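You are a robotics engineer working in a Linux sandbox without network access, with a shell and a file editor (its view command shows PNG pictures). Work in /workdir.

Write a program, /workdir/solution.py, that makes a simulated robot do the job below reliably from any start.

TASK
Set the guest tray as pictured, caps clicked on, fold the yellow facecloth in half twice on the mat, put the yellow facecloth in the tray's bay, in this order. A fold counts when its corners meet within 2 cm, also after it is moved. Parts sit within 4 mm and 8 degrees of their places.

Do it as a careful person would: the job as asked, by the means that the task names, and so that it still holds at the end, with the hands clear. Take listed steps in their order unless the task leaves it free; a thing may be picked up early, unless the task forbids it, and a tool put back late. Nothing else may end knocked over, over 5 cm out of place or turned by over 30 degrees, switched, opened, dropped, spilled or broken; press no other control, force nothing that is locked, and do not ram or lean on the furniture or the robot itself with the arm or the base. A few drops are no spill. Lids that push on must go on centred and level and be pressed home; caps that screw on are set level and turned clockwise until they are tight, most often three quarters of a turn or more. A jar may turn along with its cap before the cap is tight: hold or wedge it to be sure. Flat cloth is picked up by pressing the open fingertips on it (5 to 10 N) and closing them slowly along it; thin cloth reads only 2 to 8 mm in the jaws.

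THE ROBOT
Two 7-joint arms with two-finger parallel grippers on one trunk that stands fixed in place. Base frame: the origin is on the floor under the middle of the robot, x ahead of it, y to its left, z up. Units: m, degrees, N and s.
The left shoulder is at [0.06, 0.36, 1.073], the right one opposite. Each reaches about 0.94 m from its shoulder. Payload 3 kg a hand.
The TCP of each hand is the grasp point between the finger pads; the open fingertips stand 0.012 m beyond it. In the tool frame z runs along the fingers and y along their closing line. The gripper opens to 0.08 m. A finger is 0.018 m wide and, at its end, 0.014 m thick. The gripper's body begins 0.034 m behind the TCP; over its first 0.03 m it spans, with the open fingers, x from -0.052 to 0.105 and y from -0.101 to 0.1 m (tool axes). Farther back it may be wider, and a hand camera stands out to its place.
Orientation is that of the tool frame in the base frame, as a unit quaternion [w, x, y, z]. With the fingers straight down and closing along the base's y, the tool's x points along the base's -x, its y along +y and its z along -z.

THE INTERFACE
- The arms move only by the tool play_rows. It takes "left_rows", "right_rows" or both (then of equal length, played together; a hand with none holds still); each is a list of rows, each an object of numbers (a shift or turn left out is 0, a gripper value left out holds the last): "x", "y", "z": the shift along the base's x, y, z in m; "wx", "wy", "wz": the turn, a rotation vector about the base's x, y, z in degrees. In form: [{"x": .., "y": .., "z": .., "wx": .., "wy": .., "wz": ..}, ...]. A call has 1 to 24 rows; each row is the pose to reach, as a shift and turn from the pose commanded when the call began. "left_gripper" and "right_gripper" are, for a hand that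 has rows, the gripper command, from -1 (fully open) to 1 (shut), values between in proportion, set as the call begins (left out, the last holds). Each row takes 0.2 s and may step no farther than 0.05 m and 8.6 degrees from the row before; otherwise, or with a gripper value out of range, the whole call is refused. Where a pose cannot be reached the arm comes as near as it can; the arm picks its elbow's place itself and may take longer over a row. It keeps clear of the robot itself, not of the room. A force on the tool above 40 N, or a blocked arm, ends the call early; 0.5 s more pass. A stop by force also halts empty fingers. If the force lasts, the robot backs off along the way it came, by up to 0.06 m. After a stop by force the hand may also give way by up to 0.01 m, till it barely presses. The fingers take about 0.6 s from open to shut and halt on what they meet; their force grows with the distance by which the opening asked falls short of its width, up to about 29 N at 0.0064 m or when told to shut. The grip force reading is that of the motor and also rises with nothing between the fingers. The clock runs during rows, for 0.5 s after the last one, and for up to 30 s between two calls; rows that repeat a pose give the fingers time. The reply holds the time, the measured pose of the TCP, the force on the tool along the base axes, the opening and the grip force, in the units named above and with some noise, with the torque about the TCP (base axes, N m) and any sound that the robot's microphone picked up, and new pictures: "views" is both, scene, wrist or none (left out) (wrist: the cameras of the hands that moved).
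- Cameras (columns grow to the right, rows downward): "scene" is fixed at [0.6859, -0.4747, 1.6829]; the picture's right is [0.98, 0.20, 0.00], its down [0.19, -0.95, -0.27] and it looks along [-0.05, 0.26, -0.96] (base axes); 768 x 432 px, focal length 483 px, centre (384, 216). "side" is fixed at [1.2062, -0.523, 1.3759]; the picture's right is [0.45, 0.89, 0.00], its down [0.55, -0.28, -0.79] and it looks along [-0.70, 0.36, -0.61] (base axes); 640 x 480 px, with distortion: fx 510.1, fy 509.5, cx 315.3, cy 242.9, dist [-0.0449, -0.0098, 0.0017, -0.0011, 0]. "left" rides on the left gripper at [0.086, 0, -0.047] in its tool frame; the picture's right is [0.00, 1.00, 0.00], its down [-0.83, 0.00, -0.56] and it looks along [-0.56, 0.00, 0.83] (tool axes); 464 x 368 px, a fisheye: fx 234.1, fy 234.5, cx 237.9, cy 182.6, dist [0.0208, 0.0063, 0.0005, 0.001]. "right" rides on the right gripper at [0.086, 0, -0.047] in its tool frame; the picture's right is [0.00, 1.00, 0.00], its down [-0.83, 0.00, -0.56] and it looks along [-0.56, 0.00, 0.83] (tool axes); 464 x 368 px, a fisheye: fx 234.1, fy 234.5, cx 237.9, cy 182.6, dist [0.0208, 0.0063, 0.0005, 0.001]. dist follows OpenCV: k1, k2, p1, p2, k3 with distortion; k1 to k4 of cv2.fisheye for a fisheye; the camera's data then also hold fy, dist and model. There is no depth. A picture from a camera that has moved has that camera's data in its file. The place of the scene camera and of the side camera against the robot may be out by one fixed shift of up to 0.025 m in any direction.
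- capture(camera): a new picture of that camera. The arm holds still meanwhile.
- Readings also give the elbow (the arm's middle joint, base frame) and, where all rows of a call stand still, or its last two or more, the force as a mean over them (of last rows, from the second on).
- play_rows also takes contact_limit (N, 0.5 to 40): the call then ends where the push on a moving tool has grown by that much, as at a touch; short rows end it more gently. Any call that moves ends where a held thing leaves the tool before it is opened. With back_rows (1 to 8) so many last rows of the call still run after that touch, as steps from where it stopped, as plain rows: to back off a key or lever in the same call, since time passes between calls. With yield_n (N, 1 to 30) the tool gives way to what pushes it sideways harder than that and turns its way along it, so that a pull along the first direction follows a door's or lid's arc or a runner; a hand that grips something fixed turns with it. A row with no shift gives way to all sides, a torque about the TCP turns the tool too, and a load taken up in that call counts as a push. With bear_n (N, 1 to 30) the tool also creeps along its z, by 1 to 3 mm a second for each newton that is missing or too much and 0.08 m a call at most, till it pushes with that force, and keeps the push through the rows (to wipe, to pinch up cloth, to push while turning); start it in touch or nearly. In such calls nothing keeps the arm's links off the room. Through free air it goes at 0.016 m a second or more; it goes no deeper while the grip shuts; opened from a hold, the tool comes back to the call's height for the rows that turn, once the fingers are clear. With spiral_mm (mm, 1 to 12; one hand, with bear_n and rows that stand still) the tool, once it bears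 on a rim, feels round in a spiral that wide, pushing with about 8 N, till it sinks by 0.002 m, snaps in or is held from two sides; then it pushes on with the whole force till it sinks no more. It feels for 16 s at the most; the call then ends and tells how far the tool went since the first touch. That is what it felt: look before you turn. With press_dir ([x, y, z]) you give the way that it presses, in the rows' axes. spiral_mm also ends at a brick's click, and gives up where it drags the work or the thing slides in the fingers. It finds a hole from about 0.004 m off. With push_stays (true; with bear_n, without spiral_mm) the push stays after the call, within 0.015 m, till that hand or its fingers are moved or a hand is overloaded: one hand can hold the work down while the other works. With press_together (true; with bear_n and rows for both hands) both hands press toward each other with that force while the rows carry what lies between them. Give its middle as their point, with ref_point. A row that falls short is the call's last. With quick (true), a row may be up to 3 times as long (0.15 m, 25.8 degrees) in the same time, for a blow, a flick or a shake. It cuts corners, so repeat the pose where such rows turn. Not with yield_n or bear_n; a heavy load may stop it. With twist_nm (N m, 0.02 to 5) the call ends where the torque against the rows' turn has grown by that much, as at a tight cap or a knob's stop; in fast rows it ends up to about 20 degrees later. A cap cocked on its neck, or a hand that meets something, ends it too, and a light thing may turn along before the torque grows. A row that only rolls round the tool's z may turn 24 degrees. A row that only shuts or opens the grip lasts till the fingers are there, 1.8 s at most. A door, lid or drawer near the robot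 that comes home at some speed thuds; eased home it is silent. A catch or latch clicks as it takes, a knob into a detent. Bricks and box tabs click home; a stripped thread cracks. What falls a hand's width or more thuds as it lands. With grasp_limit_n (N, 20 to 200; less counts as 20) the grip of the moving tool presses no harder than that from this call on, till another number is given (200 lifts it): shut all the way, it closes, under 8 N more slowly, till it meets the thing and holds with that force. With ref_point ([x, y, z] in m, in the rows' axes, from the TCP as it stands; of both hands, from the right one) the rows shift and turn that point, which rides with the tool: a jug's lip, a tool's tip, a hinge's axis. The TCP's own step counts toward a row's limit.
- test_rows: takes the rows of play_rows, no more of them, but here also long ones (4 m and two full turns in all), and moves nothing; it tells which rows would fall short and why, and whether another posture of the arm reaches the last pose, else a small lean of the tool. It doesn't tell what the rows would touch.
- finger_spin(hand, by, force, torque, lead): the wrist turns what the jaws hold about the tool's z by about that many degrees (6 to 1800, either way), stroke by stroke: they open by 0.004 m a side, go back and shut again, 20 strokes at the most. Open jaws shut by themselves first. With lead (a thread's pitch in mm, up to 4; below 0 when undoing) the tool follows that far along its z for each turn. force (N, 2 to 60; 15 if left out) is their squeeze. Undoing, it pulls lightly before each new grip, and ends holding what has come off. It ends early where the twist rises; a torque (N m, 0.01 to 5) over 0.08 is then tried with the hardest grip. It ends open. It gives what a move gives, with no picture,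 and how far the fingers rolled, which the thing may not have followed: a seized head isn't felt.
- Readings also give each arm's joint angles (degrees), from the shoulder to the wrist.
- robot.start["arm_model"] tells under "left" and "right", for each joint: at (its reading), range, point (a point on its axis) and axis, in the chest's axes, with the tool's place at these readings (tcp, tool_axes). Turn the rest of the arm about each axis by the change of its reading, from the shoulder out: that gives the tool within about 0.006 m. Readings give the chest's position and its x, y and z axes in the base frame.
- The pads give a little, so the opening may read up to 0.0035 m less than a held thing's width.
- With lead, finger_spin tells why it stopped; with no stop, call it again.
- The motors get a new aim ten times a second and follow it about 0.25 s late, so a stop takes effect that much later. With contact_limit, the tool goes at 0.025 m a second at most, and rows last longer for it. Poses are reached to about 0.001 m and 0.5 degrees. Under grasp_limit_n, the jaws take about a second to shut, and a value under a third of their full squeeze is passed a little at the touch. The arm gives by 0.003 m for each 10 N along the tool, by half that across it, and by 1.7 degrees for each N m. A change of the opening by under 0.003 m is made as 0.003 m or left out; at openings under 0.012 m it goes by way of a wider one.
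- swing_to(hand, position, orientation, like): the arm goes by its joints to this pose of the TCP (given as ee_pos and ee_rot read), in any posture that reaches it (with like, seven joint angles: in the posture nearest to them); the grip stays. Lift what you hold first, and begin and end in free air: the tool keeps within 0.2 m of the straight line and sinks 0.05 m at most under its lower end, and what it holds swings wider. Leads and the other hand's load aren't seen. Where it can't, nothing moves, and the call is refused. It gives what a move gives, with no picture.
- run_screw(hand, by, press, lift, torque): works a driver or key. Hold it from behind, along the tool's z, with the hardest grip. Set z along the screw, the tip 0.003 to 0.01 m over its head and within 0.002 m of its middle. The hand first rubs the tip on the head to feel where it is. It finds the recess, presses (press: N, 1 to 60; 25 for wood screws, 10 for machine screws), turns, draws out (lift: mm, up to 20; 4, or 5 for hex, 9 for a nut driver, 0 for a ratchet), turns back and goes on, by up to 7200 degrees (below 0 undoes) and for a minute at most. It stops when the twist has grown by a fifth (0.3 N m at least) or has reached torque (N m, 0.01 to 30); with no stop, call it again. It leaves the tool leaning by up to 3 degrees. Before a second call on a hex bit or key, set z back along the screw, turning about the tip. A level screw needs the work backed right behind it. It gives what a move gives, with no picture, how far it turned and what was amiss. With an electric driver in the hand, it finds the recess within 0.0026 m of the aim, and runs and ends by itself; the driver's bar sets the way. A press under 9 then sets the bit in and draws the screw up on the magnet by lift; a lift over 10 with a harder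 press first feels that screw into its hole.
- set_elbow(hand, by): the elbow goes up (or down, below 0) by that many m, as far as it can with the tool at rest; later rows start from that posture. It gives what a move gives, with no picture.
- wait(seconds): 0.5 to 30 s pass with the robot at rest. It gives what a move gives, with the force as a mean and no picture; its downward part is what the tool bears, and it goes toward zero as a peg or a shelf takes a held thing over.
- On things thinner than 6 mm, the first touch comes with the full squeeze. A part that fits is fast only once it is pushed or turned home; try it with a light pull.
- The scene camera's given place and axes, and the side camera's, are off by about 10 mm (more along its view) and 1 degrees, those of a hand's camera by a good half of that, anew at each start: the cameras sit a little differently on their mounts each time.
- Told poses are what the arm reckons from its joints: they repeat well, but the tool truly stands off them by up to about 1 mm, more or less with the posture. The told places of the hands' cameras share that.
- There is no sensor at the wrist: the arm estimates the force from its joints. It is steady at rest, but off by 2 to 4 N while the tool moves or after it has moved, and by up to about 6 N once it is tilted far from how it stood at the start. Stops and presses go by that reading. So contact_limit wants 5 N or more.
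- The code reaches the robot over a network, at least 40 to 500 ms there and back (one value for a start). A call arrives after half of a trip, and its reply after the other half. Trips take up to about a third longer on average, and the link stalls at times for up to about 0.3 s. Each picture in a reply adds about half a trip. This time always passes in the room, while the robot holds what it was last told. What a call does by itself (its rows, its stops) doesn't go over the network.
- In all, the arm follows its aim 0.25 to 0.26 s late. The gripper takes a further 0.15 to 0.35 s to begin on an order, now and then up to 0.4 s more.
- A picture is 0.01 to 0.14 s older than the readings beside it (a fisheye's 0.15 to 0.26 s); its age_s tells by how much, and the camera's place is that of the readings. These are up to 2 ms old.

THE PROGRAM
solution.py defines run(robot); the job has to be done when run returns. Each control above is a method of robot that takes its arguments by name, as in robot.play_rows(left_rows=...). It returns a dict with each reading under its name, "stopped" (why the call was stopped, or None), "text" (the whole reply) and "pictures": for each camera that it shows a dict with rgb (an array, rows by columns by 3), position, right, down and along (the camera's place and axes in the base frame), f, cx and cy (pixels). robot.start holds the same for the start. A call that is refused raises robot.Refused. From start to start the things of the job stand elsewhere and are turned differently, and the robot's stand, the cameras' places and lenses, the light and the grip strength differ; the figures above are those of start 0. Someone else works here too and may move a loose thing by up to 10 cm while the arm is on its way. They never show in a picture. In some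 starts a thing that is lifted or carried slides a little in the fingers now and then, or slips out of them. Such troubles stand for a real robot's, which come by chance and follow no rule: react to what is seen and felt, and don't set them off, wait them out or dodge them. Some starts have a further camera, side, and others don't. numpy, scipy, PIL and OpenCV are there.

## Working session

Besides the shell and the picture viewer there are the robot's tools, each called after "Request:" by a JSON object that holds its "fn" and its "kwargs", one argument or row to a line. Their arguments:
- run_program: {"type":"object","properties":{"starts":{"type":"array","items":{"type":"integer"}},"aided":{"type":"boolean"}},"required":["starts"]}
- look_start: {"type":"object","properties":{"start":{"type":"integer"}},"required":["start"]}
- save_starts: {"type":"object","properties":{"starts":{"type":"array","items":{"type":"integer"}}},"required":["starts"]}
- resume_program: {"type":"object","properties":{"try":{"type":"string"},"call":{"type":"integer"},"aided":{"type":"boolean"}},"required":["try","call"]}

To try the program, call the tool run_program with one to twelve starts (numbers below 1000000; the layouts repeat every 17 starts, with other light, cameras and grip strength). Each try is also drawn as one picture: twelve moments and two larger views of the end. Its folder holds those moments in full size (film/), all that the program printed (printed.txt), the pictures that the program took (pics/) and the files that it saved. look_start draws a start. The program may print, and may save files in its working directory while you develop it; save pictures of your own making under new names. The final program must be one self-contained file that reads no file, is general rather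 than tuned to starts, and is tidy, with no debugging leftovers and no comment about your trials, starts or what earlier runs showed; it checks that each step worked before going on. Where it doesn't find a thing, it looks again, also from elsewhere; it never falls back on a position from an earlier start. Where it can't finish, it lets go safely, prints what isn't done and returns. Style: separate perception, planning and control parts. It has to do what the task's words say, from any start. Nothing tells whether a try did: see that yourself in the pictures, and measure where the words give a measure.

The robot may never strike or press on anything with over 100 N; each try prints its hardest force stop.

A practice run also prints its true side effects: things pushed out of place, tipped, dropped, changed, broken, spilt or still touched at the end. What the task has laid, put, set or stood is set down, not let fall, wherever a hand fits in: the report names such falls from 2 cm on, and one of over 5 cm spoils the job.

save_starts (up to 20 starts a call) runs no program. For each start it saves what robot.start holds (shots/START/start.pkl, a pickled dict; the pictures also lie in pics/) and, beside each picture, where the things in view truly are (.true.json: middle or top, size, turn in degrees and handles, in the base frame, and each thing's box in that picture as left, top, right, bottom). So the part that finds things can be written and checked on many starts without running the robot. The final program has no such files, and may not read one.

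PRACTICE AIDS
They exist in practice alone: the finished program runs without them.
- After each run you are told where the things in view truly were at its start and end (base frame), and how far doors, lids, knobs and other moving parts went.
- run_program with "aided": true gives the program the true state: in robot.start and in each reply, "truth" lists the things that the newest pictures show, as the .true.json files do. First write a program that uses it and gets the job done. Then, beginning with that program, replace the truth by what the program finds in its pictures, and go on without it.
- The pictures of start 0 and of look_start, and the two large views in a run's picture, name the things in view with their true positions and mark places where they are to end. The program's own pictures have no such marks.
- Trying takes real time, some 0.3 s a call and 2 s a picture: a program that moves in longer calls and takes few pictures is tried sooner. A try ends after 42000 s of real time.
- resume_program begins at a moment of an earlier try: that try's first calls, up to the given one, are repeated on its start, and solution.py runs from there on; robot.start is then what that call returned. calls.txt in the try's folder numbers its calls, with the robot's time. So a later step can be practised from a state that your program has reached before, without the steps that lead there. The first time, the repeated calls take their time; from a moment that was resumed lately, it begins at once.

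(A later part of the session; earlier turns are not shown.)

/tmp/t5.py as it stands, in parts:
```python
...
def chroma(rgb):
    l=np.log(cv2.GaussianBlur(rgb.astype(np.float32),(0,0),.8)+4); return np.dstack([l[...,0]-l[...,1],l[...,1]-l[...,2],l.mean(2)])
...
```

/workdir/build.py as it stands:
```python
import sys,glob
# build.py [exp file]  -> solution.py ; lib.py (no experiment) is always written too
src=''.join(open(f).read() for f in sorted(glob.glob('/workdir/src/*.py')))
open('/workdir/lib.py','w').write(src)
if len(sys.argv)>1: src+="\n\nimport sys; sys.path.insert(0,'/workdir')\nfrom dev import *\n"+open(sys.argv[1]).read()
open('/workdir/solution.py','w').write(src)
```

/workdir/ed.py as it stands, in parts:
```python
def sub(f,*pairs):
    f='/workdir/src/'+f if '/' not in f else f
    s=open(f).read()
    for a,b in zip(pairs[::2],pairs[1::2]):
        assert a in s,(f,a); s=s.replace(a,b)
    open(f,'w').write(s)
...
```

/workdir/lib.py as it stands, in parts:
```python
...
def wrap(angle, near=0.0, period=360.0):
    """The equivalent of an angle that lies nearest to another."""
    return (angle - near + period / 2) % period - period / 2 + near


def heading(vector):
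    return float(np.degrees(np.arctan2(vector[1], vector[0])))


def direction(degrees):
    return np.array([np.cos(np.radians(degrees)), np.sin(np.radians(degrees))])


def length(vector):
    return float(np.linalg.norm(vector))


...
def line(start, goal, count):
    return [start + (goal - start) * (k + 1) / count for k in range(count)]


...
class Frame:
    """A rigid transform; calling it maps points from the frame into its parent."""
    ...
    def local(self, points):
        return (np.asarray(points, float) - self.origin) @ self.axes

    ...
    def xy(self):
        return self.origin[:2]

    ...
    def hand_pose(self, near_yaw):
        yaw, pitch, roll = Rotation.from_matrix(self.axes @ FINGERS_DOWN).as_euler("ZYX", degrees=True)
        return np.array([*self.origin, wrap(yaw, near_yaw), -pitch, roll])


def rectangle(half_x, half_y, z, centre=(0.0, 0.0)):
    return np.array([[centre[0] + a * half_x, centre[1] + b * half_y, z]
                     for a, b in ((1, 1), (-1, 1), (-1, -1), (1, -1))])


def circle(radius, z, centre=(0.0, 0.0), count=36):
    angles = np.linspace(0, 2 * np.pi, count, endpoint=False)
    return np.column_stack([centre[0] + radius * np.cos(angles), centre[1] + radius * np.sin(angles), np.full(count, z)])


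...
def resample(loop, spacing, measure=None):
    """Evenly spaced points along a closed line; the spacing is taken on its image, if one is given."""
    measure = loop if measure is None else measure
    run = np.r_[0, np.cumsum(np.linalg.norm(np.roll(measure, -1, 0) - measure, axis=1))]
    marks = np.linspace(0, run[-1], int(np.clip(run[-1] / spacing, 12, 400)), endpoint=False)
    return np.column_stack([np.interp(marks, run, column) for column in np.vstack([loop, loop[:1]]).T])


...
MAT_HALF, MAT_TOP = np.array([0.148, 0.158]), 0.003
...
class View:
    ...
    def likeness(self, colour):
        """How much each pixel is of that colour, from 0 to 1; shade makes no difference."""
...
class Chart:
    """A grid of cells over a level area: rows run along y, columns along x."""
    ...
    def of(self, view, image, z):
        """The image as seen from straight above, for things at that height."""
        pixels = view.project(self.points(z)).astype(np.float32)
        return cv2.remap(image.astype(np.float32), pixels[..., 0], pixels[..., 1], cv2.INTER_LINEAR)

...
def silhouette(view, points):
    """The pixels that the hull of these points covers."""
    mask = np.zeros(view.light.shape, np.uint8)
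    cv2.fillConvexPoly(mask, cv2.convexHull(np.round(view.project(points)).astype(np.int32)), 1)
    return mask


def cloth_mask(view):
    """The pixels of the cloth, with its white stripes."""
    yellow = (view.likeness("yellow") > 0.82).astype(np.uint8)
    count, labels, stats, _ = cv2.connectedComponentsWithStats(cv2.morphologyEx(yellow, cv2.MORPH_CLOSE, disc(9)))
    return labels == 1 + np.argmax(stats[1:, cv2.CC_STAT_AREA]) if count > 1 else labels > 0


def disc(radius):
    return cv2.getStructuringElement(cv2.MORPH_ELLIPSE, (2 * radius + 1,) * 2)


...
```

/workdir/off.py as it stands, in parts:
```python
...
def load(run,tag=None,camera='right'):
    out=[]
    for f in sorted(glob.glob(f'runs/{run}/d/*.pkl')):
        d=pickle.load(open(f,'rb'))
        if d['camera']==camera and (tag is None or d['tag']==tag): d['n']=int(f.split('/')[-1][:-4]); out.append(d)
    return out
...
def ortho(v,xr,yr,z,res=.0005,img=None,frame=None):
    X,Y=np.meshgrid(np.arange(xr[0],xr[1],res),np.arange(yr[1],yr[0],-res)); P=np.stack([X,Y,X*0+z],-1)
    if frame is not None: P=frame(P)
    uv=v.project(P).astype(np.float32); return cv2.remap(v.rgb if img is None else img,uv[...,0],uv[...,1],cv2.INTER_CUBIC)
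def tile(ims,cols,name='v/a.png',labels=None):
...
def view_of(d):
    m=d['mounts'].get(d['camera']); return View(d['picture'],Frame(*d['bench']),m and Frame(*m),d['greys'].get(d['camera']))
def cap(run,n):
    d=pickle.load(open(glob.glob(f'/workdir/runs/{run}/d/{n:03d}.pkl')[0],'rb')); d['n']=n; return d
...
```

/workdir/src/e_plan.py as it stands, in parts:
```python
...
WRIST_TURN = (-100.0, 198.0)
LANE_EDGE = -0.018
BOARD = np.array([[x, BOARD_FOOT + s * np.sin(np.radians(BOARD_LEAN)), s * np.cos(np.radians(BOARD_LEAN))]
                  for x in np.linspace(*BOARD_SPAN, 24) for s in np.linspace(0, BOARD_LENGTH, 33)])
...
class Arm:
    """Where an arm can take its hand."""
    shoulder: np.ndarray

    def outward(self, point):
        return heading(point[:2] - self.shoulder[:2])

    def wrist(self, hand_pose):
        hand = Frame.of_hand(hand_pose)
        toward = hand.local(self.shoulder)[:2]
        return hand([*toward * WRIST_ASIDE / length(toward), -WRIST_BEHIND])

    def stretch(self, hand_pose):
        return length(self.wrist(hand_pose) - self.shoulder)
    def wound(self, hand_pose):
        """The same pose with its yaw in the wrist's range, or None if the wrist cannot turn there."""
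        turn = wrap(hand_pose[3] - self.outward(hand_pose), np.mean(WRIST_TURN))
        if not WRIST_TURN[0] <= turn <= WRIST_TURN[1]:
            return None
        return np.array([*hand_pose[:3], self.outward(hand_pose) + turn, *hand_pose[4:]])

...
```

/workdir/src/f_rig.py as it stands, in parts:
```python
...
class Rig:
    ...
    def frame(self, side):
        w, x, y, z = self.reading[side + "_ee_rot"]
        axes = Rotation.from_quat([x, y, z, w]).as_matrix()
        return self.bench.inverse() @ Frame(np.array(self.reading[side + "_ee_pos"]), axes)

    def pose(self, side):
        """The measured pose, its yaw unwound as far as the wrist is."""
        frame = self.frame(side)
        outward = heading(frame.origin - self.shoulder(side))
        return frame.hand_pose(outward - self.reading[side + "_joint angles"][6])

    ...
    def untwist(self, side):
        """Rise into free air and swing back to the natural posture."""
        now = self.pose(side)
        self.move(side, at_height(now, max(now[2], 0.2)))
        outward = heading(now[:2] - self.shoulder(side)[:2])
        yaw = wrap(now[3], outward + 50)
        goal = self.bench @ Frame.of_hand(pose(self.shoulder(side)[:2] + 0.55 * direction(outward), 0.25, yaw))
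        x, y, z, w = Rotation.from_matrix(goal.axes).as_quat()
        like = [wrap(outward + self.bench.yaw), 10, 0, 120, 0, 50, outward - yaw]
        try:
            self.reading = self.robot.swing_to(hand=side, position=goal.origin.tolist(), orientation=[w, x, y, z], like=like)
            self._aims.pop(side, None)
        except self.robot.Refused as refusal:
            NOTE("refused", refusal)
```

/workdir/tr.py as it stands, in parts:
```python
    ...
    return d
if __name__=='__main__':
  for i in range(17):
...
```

```bash
cd /workdir && python - <<'E'
from off import *
import json
ims=[];lab=[]
for r in sorted(glob.glob('runs/013_start*')):
    r=r.split('/')[1]
    L=open(f'runs/{r}/log.txt').read().split('\n')
    ns=[int(L[i-1].split()[0][1:]) for i,l in enumerate(L) if l.startswith('> cloth') and 'capture' in L[i-1]]
    for n in (ns[0],ns[-1]):
        d=cap(r,n); v=view_of(d)
        o=(.0,.0) if n==ns[0] else (-.02,-.09)
        ims.append(ortho(v,(o[0]-.19,o[0]+.19),(o[1]-.13,o[1]+.13),.012,.001)); lab.append(r+' %d'%n)
t=[x for x in d['truth'] if 'cloth' in x['name']]; print(t)
tile(ims,4,labels=lab)
E
```

```text
[{'name': 'yellow facecloth', 'centre': [0.435, -0.1, 0.767], 'corners': [[0.431, -0.02, 0.749], [0.35, -0.093, 0.752], [0.505, -0.201, 0.746], [0.531, -0.143, 0.75]], 'top_z': 0.804, 'own_corners': [[0.35, -0.093, 0.752], [0.41, -0.137, 0.746], [0.505, -0.201, 0.746], [0.362, -0.055, 0.752]], 'lies_open': 0.25}]
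```

View /workdir/v/a.png

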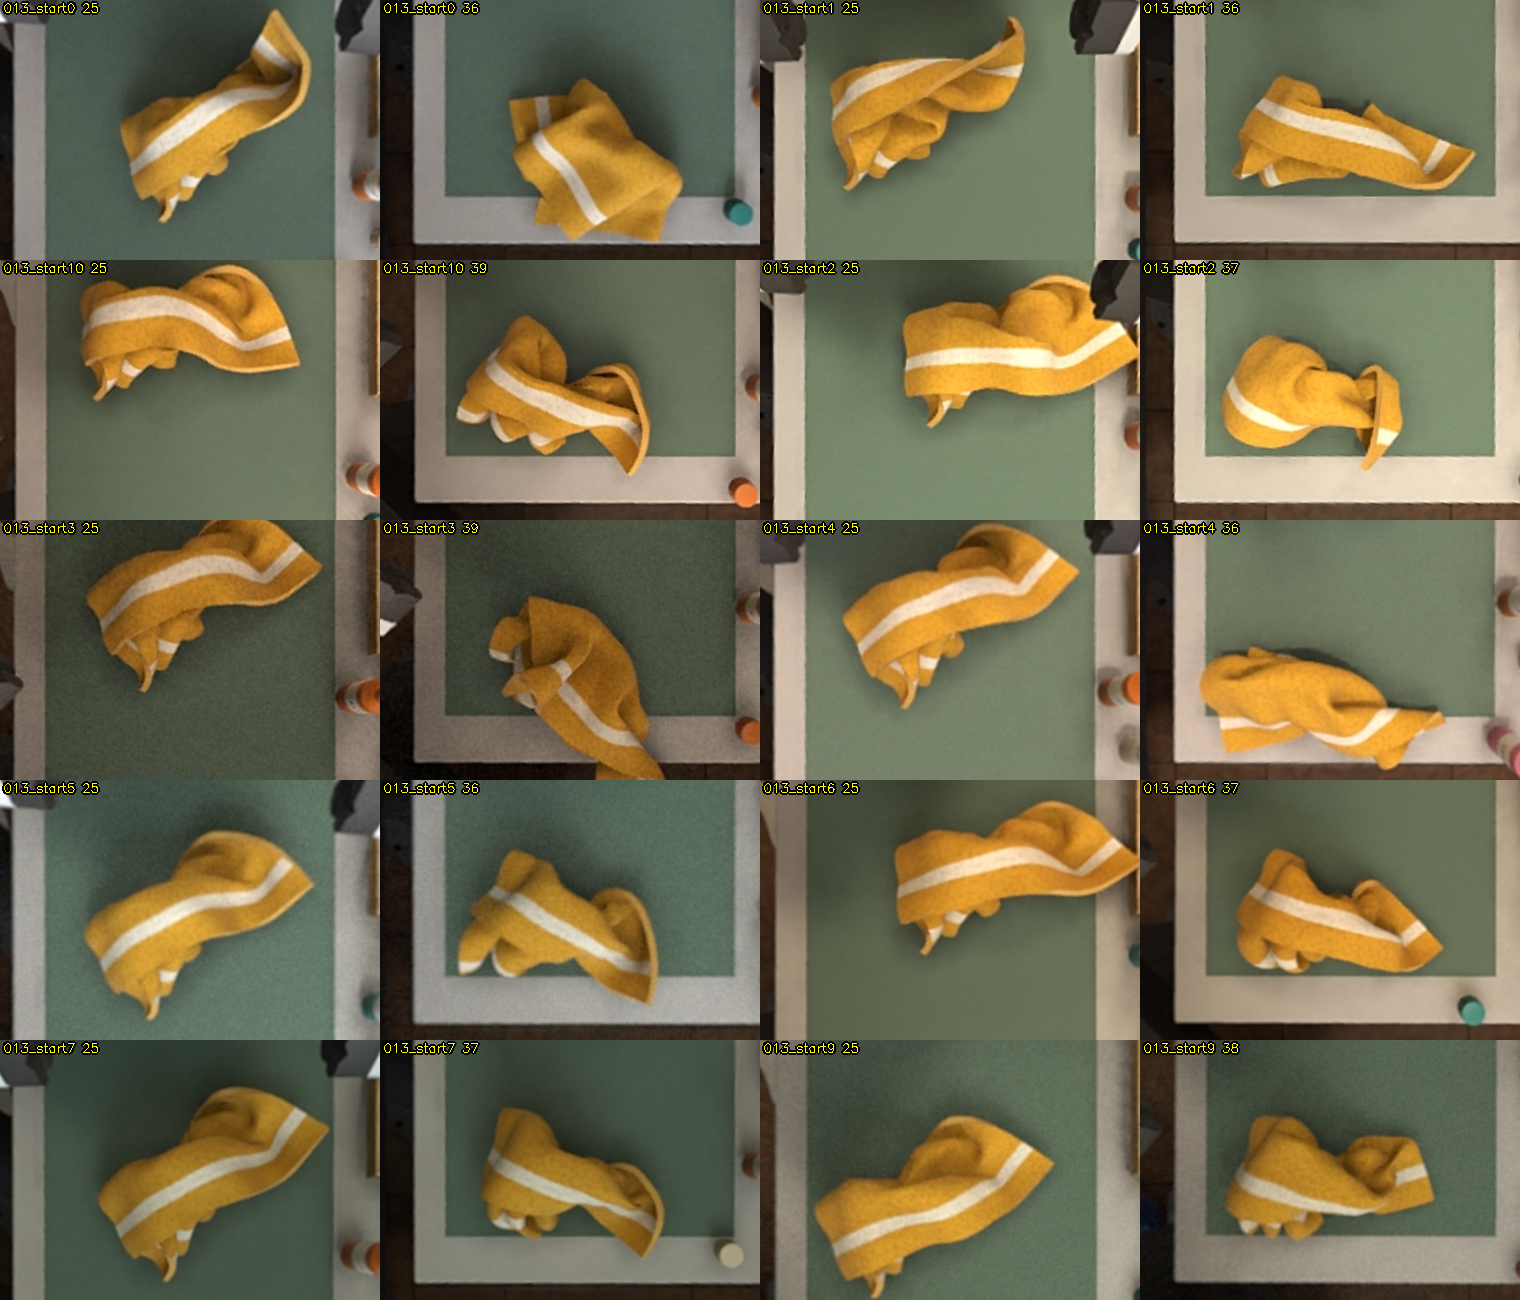

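```bash
cd /workdir && python - <<'E'
import pickle
s=pickle.load(open('shots/0/start.pkl','rb'))
for h in('left','right'):
    m=s['arm_model'][h]; print(h,m['range'],m['axis'],m['at'])
E
grep -h -i -E "stretch|span|STOP|tens" runs/011_start*/log.txt | head -20; sed -n 1,40p runs/011_start13/log.txt | cut -c1-220; cat ed.py
```

```text
left [[-164.0, 164.0], [-99.0, 99.0], [-164.0, 164.0], [6.0, 174.0], [-164.0, 164.0], [-33.0, 179.0], [-209.0, 119.0]] [[0.0, 0.0, -1.0], [0.5787, 0.8155, 0.0], [0.1881, -0.1335, -0.973], [0.6664, 0.7451, 0.0266], [-0.6594, 0.5723, 0.4875], [0.6557, 0.755, 0.0005], [-0.0004, -0.0003, 1.0]] [35.36, -13.33, 6.63, 132.43, 1.72, 60.82, 40.94]
right [[-164.0, 164.0], [-99.0, 99.0], [-164.0, 164.0], [6.0, 174.0], [-164.0, 164.0], [-33.0, 179.0], [-209.0, 119.0]] [[0.0, 0.0, 1.0], [0.1227, 0.9924, 0.0], [-0.5039, 0.0623, 0.8615], [0.0828, 0.9963, -0.0236], [0.7826, -0.0797, -0.6175], [0.1011, 0.9949, -0.0003], [0.0003, -0.0003, -1.0]] [-7.05, -30.51, 2.67, 158.63, 1.7, 51.85, -5.85]
 #90 test right hand would fall short: row 1, 2 (row 1: the arm is stretched; short by 0.004 m and 0.0 degrees; no clear posture reaches the last pose from here
 #96 test right hand would fall short: row 2 (row 2: the arm is stretched; short by 0.038 m and 0.0 degrees; no clear posture reaches the last pose from here)
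 #34 n=8 t=44.2  r [0.4216, -0.109, 0.7704] F[-0.7, -0.5, 10.8] w14.8 g10 STOP stopped in row 8 (right hand): the force on the tool passed its limit at 46 N (the readings are from after the stop); the commanded pose is now the measured one stops so far: 1, the hardest at 46 N | stopped in row 8 (right hand): the force on the tool passed its limit at 46 N (the readings are from after the stop); the commanded pose is now the measured one
 #35 n=4 t=47.8 {'right_gripper': -0.5} r [0.4216, -0.1092, 0.7729] F[0.8, 1.1, 1.6] w59.8 g0  stops so far: 1, the hardest at 46 N
 #36 n=3 t=49.0  r [0.4248, -0.1057, 0.8835] F[0.1, 0.7, 0.5] w60.1 g0  stops so far: 1, the hardest at 46 N
 #37 n=14 t=52.5 {'right_gripper': 0.25} r [0.716, -0.1278, 0.8603] F[0.3, 0.5, 2.1] w29.9 g0  stops so far: 1, the hardest at 46 N
 #39 n=4 t=54.1  r [0.7164, -0.127, 0.7645] F[1.0, 1.5, 0.5] w29.9 g0  stops so far: 1, the hardest at 46 N
 #40 n=5 t=56.1 {'right_gripper': 1.0} r [0.7168, -0.1279, 0.7644] F[2.4, 0.2, 0.5] w4.0 g23  stops so far: 1, the hardest at 46 N
 #41 n=2 t=57.1  r [0.7154, -0.1277, 0.7827] F[2.0, 0.0, -3.1] w4.0 g23  stops so far: 1, the hardest at 46 N
 #42 n=16 t=61.0  r [0.4958, 0.0921, 0.7846] F[1.3, -0.7, -2.3] w4.3 g23  stops so far: 1, the hardest at 46 N
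 #43 n=2 t=62.0  r [0.4964, 0.0913, 0.7693] F[-4.2, 0.2, 1.8] w4.0 g22  stops so far: 1, the hardest at 46 N
 #44 n=3 t=64.0 {'right_gripper': 0.25} r [0.4962, 0.0912, 0.7694] F[0.0, 0.5, 1.5] w29.9 g0  stops so far: 1, the hardest at 46 N
 #45 n=4 t=65.4  r [0.4972, 0.0904, 0.8886] F[1.6, 0.3, 1.4] w29.9 g0  stops so far: 1, the hardest at 46 N
 #47 n=8 t=67.8  r [0.6988, -0.0789, 0.8205] F[-0.5, 0.0, 1.8] w29.9 g0  stops so far: 1, the hardest at 46 N
 #49 test right hand would fall short: row 1 (row 1: the arm is stretched; short by 0.03 m and 31.0 degrees; no clear posture reaches the last pose from here; i
 #51 n=15 t=71.8  r [0.6896, -0.1149, 0.8227] F[-0.9, 1.3, 0.6] w29.9 g0  stops so far: 1, the hardest at 46 N
 #54 n=20 t=76.7  r [0.6769, -0.0832, 0.8465] F[0.2, 0.6, 0.3] w29.9 g0  stops so far: 1, the hardest at 46 N
 #57 n=9 t=79.3  r [0.6408, -0.1375, 0.8925] F[0.4, 0.9, 0.2] w29.9 g0  stops so far: 1, the hardest at 46 N
 #61 n=8 t=82.0 {'right_gripper': -0.25} r [0.6454, -0.2497, 0.8802] F[0.4, 1.5, 0.8] w50.0 g0  stops so far: 1, the hardest at 46 N
 #64 n=14 t=85.6 {'right_gripper': -0.25} r [0.6906, -0.4282, 0.8999] F[0.9, 0.5, 1.3] w50.0 g0  stops so far: 1, the hardest at 46 N
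 #1 n=11 t=2.8  l [0.2992, 0.3992, 1.1002] F[-0.3, 0.1, 0.1] w79.9 g0  
 #2 n=1 t=3.6  r [0.383, -0.3588, 1.0395] F[-0.3, 1.5, 0.3] w79.9 g0  
 #3 n=10 t=6.4  r [0.5449, -0.0843, 0.9168] F[-1.4, 1.5, 1.0] w79.9 g0  
 #4 capture right cal
 #5 n=15 t=10.1  r [0.4977, -0.096, 0.9194] F[0.3, 0.3, 0.0] w79.9 g0  
 #6 capture right cal
 #7 n=15 t=13.9  r [0.4875, -0.038, 0.9527] F[0.7, 0.4, -1.0] w79.9 g0  
 #8 capture right cal
 #9 n=13 t=17.3  r [0.5135, -0.0711, 0.9061] F[0.5, 1.5, 0.4] w79.9 g0  
 #10 capture right cal
 #11 capture scene scene
 #12 test every row is in reach
 #13 n=6 t=19.6  r [0.5299, -0.2427, 0.9226] F[0.5, 1.2, -1.4] w79.9 g0  
 #14 capture right survey
 #15 test every row is in reach
 #16 n=5 t=21.5  r [0.6292, -0.3316, 0.9233] F[0.8, 1.2, -0.5] w79.9 g0  
 #17 capture right survey
 #18 test every row is in reach
 #19 n=5 t=23.4  r [0.7364, -0.4316, 0.9225] F[-0.7, 0.2, -0.6] w79.9 g0  
 #20 capture right survey
 #21 test every row is in reach
 #22 n=15 t=27.2  r [0.7147, -0.4311, 0.9341] F[1.6, 1.2, 0.8] w79.9 g0  
 #23 n=14 t=30.6  r [0.6951, -0.4326, 0.9433] F[0.0, 1.2, 0.6] w79.9 g0  
 #24 capture right survey2
 #25 test every row is in reach
 #26 n=5 t=32.5  r [0.5878, -0.3394, 0.943] F[0.2, 1.2, 1.0] w79.9 g0  
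 #27 capture right survey2
 #28 test every row is in reach
 #29 n=5 t=34.4  r [0.491, -0.258, 0.9428] F[1.3, 1.1, 0.2] w79.9 g0  
 #30 capture right survey2
 #31 n=6 t=36.3 {'right_gripper': -1.0} r [0.5059, -0.1075, 0.8905] F[0.3, 1.3, -0.7] w79.9 g0  
 #32 n=5 t=37.9  r [0.507, -0.1066, 0.7652] F[-2.0, -1.9, 17.1] w79.2 g0  
 #33 n=5 t=41.7 {'right_gripper': 0.7} r [0.5097, -0.1036, 0.7671] F[4.4, 4.5, 18.3] w16.6 g13  
 #34 n=8 t=44.2  r [0.4216, -0.109, 0.7704] F[-0.7, -0.5, 10.8] w14.8 g10 STOP stopped in row 8 (right hand): the force on the tool passed its limit at 46 N (the readings are from after the stop); the commanded pose is n
 #35 n=4 t=47.8 {'right_gripper': -0.5} r [0.4216, -0.1092, 0.7729] F[0.8, 1.1, 1.6] w59.8 g0  stops so far: 1, the hardest at 46 N
 #36 n=3 t=49.0  r [0.4248, -0.1057, 0.8835] F[0.1, 0.7, 0.5] w60.1 g0  stops so far: 1, the hardest at 46 N
 #37 n=14 t=52.5 {'right_gripper': 0.25} r [0.716, -0.1278, 0.8603] F[0.3, 0.5, 2.1] w29.9 g0  stops so far: 1, the hardest at 46 N
 #38 capture right wall
 #39 n=4 t=54.1  r [0.7164, -0.127, 0.7645] F[1.0, 1.5, 0.5] w29.9 g0  stops so far: 1, the hardest at 46 N
 #40 n=5 t=56.1 {'right_gripper': 1.0} r [0.7168, -0.1279, 0.7644] F[2.4, 0.2, 0.5] w4.0 g23  stops so far: 1, the hardest at 46 N
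def sub(f,*pairs):
    f='/workdir/src/'+f if '/' not in f else f
    s=open(f).read()
    for a,b in zip(pairs[::2],pairs[1::2]):
        assert a in s,(f,a); s=s.replace(a,b)
    open(f,'w').write(s)
def between(f,a,b,new):
    f='/workdir/src/'+f if '/' not in f else f
    s=open(f).read(); i=s.index(a); j=s.index(b,i+1) if b else len(s)
    open(f,'w').write(s[:i]+new+s[j:])
```

```bash
cd /workdir && for r in 007_start10 008_start12 006_start2; do echo == $r; cut -c1-200 runs/$r/log.txt 2>/dev/null | head -40 || true; done; ls runs/008_start12 runs/007_start10
```

```text
== 007_start10
top0 corners [[-365, -91, 13], [-301, -45, 6], [-163, -57, 26], [-371, -57, 15]] sides [79, 139, 207, 34] open 0.27
 t 17.2 right [0.504, -0.0811, 0.7609] F [-1.2, 1.3, 8.0] w 0.0799 gf 0.0 q [21.6, 31.0, 8.6, 130.3, -13.0, 18.8, 86.5]  
 t 21.2 right [0.5056, -0.0805, 0.7612] F [1.4, 1.8, 7.0] w 0.0145 gf 11.0 q [22.2, 31.0, 8.2, 129.9, -13.2, 19.1, 86.8]  
 corners [[-351, -81, 25], [-284, -49, 9], [-181, -74, 16], [-356, -37, 27]] sides [75, 106, 179, 44] open 0.2
 corners [[-397, -192, 6], [-325, -218, 8], [-224, -247, 15], [-406, -199, 29]] sides [76, 105, 188, 25] open 0.19
top1 corners [[-409, -198, 6], [-332, -216, 6], [-218, -247, 6], [-416, -162, 8]] sides [78, 117, 215, 36] open 0.26
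 t 41.3 right [0.6605, -0.1855, 0.7636] F [-0.7, -2.7, 0.4] w 0.004 gf 42.1 q [10.4, 41.1, 5.7, 108.1, -7.0, 31.0, -24.3]  
 t 42.7 right [0.6605, -0.185, 0.7708] F [0.7, -0.3, -3.9] w 0.004 gf 41.4 q [9.9, 40.3, 6.2, 108.3, -6.6, 31.9, -24.7]  
 t 51.9 right [0.5091, -0.0337, 0.7704] F [-0.2, 0.2, -4.4] w 0.004 gf 41.8 q [28.0, 32.5, 7.1, 124.2, -8.6, 23.8, -3.3]  
 t 54.2 right [0.4169, 0.0592, 0.7683] F [13.6, -15.5, 1.3] w 0.004 gf 42.0 q [41.5, 32.3, 7.1, 125.1, -9.9, 23.1, 11.9]  
top2 corners [[-409, -198, 6], [-332, -216, 6], [-218, -247, 6], [-416, -162, 8]] sides [78, 117, 215, 36] open 0.26
{'name': 'mat', 'top': [0.46, -0.126, 0.743], 'size': [0.296, 0.316], 'yaw': -45.0} {'name': "tray's bay", 'top': [0.462, -0.016, 0.751], 'size': [0.16, 0.16], 'yaw': -45.0}
 t 69.7 right [0.4163, 0.0589, 0.7669] F [10.0, -11.8, 1.8] w 0.004 gf 41.8 q [41.5, 32.5, 7.2, 124.9, -10.0, 23.2, 11.8]  
 t 74.8 right [0.656, -0.1776, 0.7672] F [1.9, -1.4, 0.7] w 0.004 gf 42.0 q [10.3, 40.5, 6.6, 108.7, -7.8, 31.3, -22.9]  
 t 75.7 right [0.6596, -0.183, 0.7636] F [-1.3, 1.1, -0.7] w 0.004 gf 42.2 q [10.0, 41.2, 6.4, 108.1, -8.1, 31.3, -23.5]  
top3 corners [[-409, -198, 6], [-332, -216, 6], [-218, -247, 6], [-416, -162, 8]] sides [78, 117, 215, 36] open 0.26
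{'name': 'mat', 'top': [0.46, -0.126, 0.743], 'size': [0.296, 0.316], 'yaw': -45.0} {'name': "tray's bay", 'top': [0.704, -0.258, 0.748], 'size': [0.16, 0.16], 'yaw': -45.0}
== 008_start12
 corners [[-400, -182, 6], [-171, -112, 6], [-148, 77, 10], [-392, 67, 18]] sides [239, 190, 244, 250] open 0.86
pinch left 0.003 [-381.3   55.    18.9] [-0.7, -0.6, 6.0]
pinch right 0.003 [-386.9 -169.3   19.7] [1.8, -0.9, 6.2]
pinched corners [[-388, -182, 5], [-161, -129, 6], [-148, 68, 10], [-382, 54, 14]] sides [233, 197, 233, 235] open 0.8
hang corners [[-271, -204, 273], [-272, -209, 52], [-303, 37, 33], [-272, 30, 282]] sides [221, 248, 250, 234] open 0.16
 t 48.8 left [0.6086, 0.0239, 1.0272] F [0.2, -0.5, -0.3] w 0.0027 gf 5.3 q [22.8, 18.8, 9.8, 100.2, -3.3, 61.4, 78.4]  
laid corners [[-387, -204, 9], [-163, -215, 6], [-147, 40, 10], [-386, 30, 18]] sides [224, 255, 239, 234] open 0.93
open corners [[-390, -206, 6], [-163, -215, 6], [-146, 39, 10], [-392, 42, 16]] sides [227, 254, 245, 249] open 0.95
top1 corners [[-392, -207, 6], [-163, -215, 6], [-146, 39, 10], [-394, 42, 18]] sides [229, 254, 247, 249] open 0.96
pinch left 0.0027 [-380.9   30.3   18.7] [3.9, -0.7, 5.4]
pinch right 0.0 [-380.8 -195.6   18.9] [-0.5, 0.2, 6.1]
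pinched corners [[-400, -206, 5], [-163, -215, 6], [-146, 39, 10], [-381, 39, 18]] sides [237, 254, 234, 245] open 0.96
folded corners [[-301, -159, 12], [-165, -216, 6], [-147, 40, 10], [-160, 35, 29]] sides [147, 255, 23, 240] open 0.56
open corners [[-308, -158, 12], [-165, -216, 6], [-147, 40, 11], [-152, 36, 22]] sides [154, 255, 12, 248] open 0.57
top2 corners [[-308, -158, 12], [-165, -216, 6], [-147, 40, 10], [-150, 35, 15]] sides [154, 255, 7, 249] open 0.57
== 006_start2
top0 corners [[-291, -117, 13], [-228, -60, 6], [-86, -50, 26], [-309, -89, 21]] sides [85, 143, 226, 34] open 0.31
pinch right 0.0022 0.7738
hang corners [[-269, -129, 46], [-300, -45, 167], [-270, -80, 411], [-268, -148, 173]] sides [150, 248, 247, 128] open 0.15
shaken corners [[-275, -118, 43], [-312, -25, 171], [-270, -80, 410], [-253, -139, 172]] sides [162, 248, 245, 132] open 0.14
top1 corners [[-363, -22, 7], [-267, 20, 16], [-159, -186, 18], [-312, -68, 6]] sides [105, 232, 193, 68] open 0.48
pinch right 0.004 0.7657
hang corners [[-282, -48, 304], [-260, -55, 148], [-284, -121, 170], [-295, -63, 305]] sides [157, 73, 147, 19] open 0.16
shaken corners [[-284, -52, 303], [-253, -59, 147], [-288, -127, 170], [-297, -62, 305]] sides [159, 79, 150, 16] open 0.16
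top2 corners [[-223, -96, 25], [-339, -42, 6], [-326, -89, 6], [-238, -112, 26]] sides [129, 48, 93, 21] open 0.38
pinch right 0.0074 0.7604
hang corners [[-270, -22, 230], [-297, -107, 380], [-273, -83, 387], [-183, -124, 222]] sides [174, 34, 192, 134] open 0.17
shaken corners [[-274, -27, 229], [-298, -107, 380], [-274, -83, 387], [-194, -127, 219]] sides [172, 34, 191, 128] open 0.16
top3 corners [[-256, -25, 29], [-210, -205, 6], [-174, -191, 6], [-230, -115, 10]] sides [187, 38, 94, 95] open 0.34
pinch right 0.0047 0.7634
hang corners [[-269, -78, 405], [-262, -121, 203], [-288, -134, 166], [-282, -57, 323]] sides [206, 47, 174, 85] open 0.16
shaken corners [[-269, -77, 405], [-264, -118, 203], [-294, -129, 165], [-279, -57, 323]] sides [206, 49, 174, 84] open 0.15
top4 corners [[-119, -214, 15], [-258, -90, 6], [-326, -91, 6], [-219, -137, 15]] sides [186, 68, 116, 126] open 0.48
runs/007_start10:
calls.txt
film
film.png
log.txt
pics
printed.txt
solution.py
top0.pkl
top0.png
top1.pkl
top1.png
top2.pkl
top2.png
top3.pkl
top3.png

runs/008_start12:
calls.txt
film
film.png
log.txt
pics
printed.txt
solution.py
top1.pkl
top1.png
top2.pkl
top2.png
```

```bash
cd /workdir && cat > src/d_cloth.py <<'E'


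# ======================================================================================
# Perception: the cloth
# ======================================================================================

CLOTH_SIDE, CLOTH_THICKNESS = 0.25, 0.005
CLOTH_CHART = Chart((-0.3, -0.3), (0.32, 0.26), 0.001)


@dataclass
class Tip:
    """A point that stands out of the cloth's outline; its merit tells how like a true corner it is."""
    xy: np.ndarray
    inward: float
    merit: float


class ClothSight:
    """The cloth as seen from straight above."""

    def __init__(self, view, z=0.009):
        self.view = view
        body = cloth_mask(view) & (view.likeness("mat") < 0.5)
        self.mask = CLOTH_CHART.of(view, body, z) > 0.5
        self.stripes = CLOTH_CHART.of(view, body & (view.likeness("yellow") < 0.45), z) > 0.5
        self.area = self.mask.sum() * CLOTH_CHART.cell ** 2
        contours = cv2.findContours(self.mask.astype(np.uint8), cv2.RETR_EXTERNAL, cv2.CHAIN_APPROX_NONE)[0]
        self.outline = np.zeros((0, 2))
        if contours:
            cells = ndimage.gaussian_filter1d(max(contours, key=len)[::-1, 0].astype(float), 1.5, axis=0, mode="wrap")
            self.outline = resample(CLOTH_CHART.low + cells * CLOTH_CHART.cell, 0.003)

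    def _bend(self, span):
        """How sharply the outline turns at each point, taken over that span to either side."""
        step = round(span / length(self.outline[1] - self.outline[0]))
        before, after = self.outline - np.roll(self.outline, step, 0), np.roll(self.outline, -step, 0) - self.outline
        turn = np.arctan2(after[:, 1], after[:, 0]) - np.arctan2(before[:, 1], before[:, 0])
        return wrap(np.degrees(turn)), after - before

    @cached_property
    def tips(self):
        (sharp, _), (broad, inward) = self._bend(0.009), self._bend(0.03)
        strength = sharp + broad
        stripes = CLOTH_CHART.xy[self.stripes]
        tips = []
        for k in np.flatnonzero((strength == ndimage.maximum_filter1d(strength, 15, mode="wrap")) & (broad > 25)):
            reach = np.linalg.norm(stripes - self.outline[k], axis=1)
            striped = min(np.sum((reach > 0.02) & (reach < 0.055)) / 400, 1) - min(np.sum(reach < 0.015) / 60, 1)
            merit = min(sharp[k], 85) / 85 + min(broad[k], 90) / 90 + 0.6 * striped - 1.5
            tips.append(Tip(self.outline[k], heading(inward[k]), merit))
        return tips

    @cached_property
    def corners(self):
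        """The corners of the largest quadrilateral in the outline, anticlockwise."""
        hull = cv2.convexHull(self.outline.astype(np.float32))[:, 0]
        box = cv2.boxPoints(cv2.minAreaRect(hull))
        middle = box.mean(0)
        return np.array([hull[np.argmax((hull - middle) @ (corner - middle))] for corner in box], float)
E
python - <<'E'
from ed import *
sub('e_plan.py','''    shoulder: np.ndarray

''','''    shoulder: np.ndarray
    side: str = "right"

''','''        turn = wrap(hand_pose[3] - self.outward(hand_pose), np.mean(WRIST_TURN))
        if not WRIST_TURN[0] <= turn <= WRIST_TURN[1]:''','''        low, high = sorted(HANDED[self.side] * np.array(WRIST_TURN))
        turn = wrap(hand_pose[3] - self.outward(hand_pose), (low + high) / 2)
        if not low <= turn <= high:''','''LANE_EDGE = -0.018
''','''HANDED = {"left": -1, "right": 1}
LANE_EDGE = -0.018
''')
sub('f_rig.py','''outward - self.reading[side + "_joint angles"][6])''','''outward - HANDED[side] * self.reading[side + "_joint angles"][6])''',
'''like = [wrap(outward + self.bench.yaw), 10, 0, 120, 0, 50, outward - yaw]''','''like = [HANDED[side] * wrap(outward + self.bench.yaw), 10, 0, 120, 0, 50, HANDED[side] * (outward - yaw)]''',
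'''yaw = wrap(now[3], outward + 50)''','''yaw = wrap(now[3], outward + HANDED[side] * 50)''')
E
python build.py && python - <<'E'
from off import *
ims=[];lab=[]
for r in sorted(glob.glob('runs/013_start*')):
    r=r.split('/')[1]
    L=open(f'runs/{r}/log.txt').read().split('\n')
    ns=[int(L[i-1].split()[0][1:]) for i,l in enumerate(L) if l.startswith('> cloth') and 'capture' in L[i-1]]
    for n in (ns[-1],):
        d=cap(r,n); v=view_of(d); s=ClothSight(v)
        o=(-.02,-.09); xr=(o[0]-.19,o[0]+.19); yr=(o[1]-.15,o[1]+.11)
        im=ortho(v,xr,yr,.009,.001).copy(); px=lambda p:(int((p[0]-xr[0])*1000),int((yr[1]-p[1])*1000))
        for p in s.outline: cv2.circle(im,px(p),0,(0,0,255),1)
        for t in s.tips:
            cv2.line(im,px(t.xy),px(t.xy+.02*direction(t.inward)),(255,0,255),1); cv2.putText(im,'%.1f'%t.merit,px(t.xy),0,.45,(0,255,255),1)
        b=Frame(*d['bench'])
        for k,c in enumerate([x for x in d['truth'] if 'cloth' in x['name']][0]['own_corners']):
            q=b.local(c); q=v.frame.origin+(q-v.frame.origin)*(.009-v.frame.origin[2])/(q[2]-v.frame.origin[2]); cv2.circle(im,px(q),4,(255,0,0),1)
        ims.append(im); lab.append(r+' %d'%n)
tile(ims,4,labels=lab)
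E
```

```text
(no output)
```

View /workdir/v/a.png

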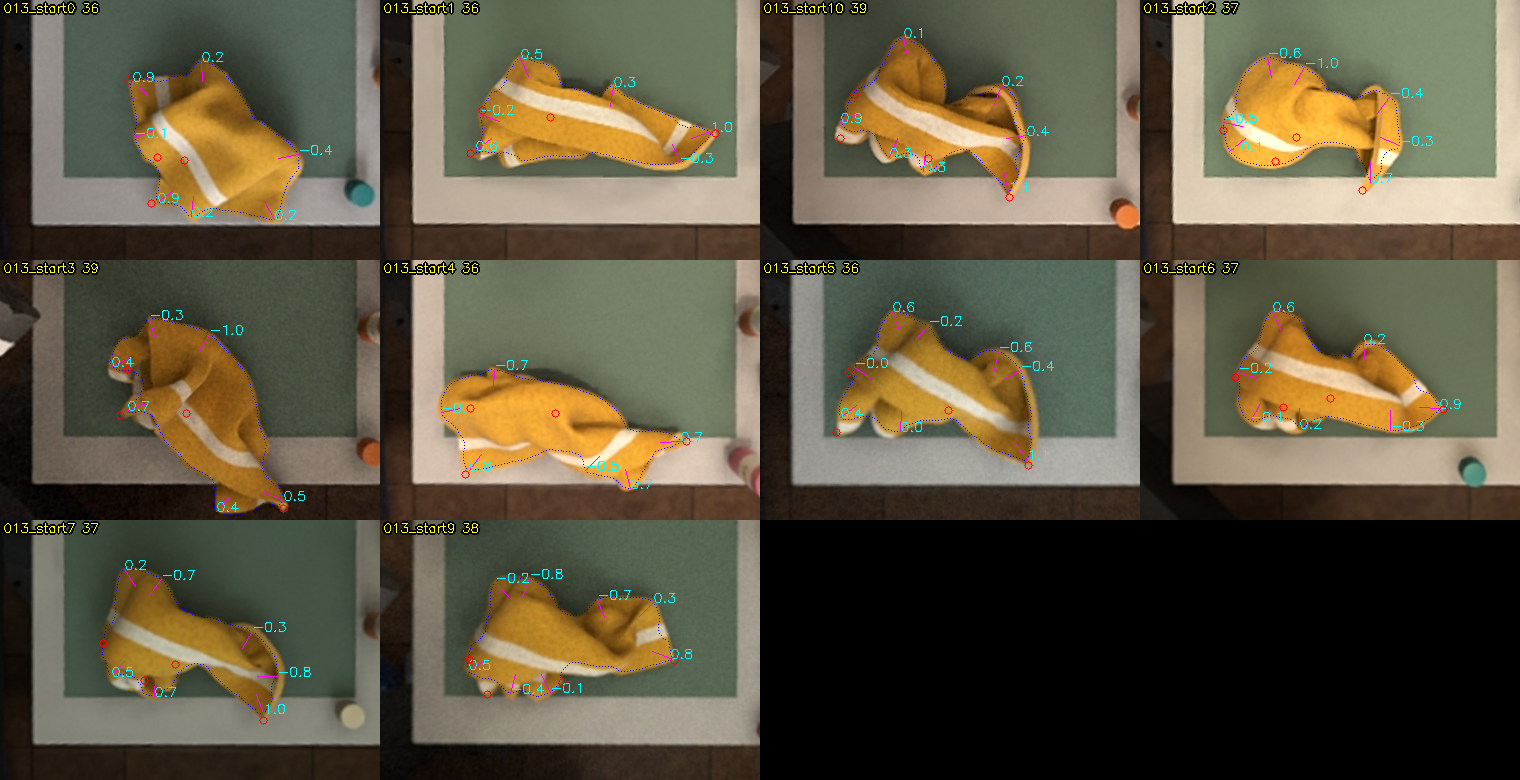

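```bash
cd /workdir && python - <<'E'
from ed import *
sub('d_cloth.py','''        body = cloth_mask(view) & (view.likeness("mat") < 0.5)
''','''        near = cv2.dilate(cloth_mask(view).astype(np.uint8), disc(10))
        yellow = cv2.morphologyEx(near * (view.likeness("yellow") > 0.55), cv2.MORPH_CLOSE, disc(9))
        on_mat = silhouette(view, resample(rectangle(*MAT_HALF - 0.006, MAT_TOP), 0.02))
        not_green = (view.chroma[..., 0] - view.grey[0] > -0.05) & (view.light > 3.3)
        body = cv2.morphologyEx(np.where(on_mat, near * not_green, yellow), cv2.MORPH_OPEN, disc(1)) > 0
''')
E
cat > /tmp/t30.py <<'E'
from off import *
def draw(d,xr=(-.21,.21),yr=(-.22,.18),scale=1.0):
    v=view_of(d); s=ClothSight(v); res=.001/scale
    im=ortho(v,xr,yr,.009,res).copy(); px=lambda p:(int((p[0]-xr[0])/res),int((yr[1]-p[1])/res))
    for p in s.outline: cv2.circle(im,px(p),0,(0,0,255),1)
    for t in s.tips:
        if t.merit>0: cv2.line(im,px(t.xy),px(t.xy+.02*direction(t.inward)),(255,0,255),1); cv2.putText(im,'%.1f'%t.merit,px(t.xy),0,.45,(0,255,255),1)
    b=Frame(*d['bench'])
    for x in d['truth'] or []:
      if 'cloth' in x['name']:
       for k,c in enumerate(x['own_corners']):
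        q=b.local(c); q=v.frame.origin+(q-v.frame.origin)*(.009-v.frame.origin[2])/(q[2]-v.frame.origin[2]); cv2.circle(im,px(q),4,(255,0,0),1); cv2.putText(im,str(k),np.add(px(q),(-12,-5)),0,.4,(255,0,0),1)
    return im,s
if __name__=='__main__':
  ims=[];lab=[]
  for r in sorted(glob.glob('runs/013_start*')):
    r=r.split('/')[1]
    L=open(f'runs/{r}/log.txt').read().split('\n')
    n=[int(L[i-1].split()[0][1:]) for i,l in enumerate(L) if l.startswith('> cloth') and 'capture' in L[i-1]][-1]
    ims.append(draw(cap(r,n),(-.21,.17),(-.24,.02))[0]); lab.append(r+' %d'%n)
  tile(ims,4,labels=lab)
E
cp /tmp/t30.py clo.py; python build.py && python clo.py
```

```text
(no output)
```

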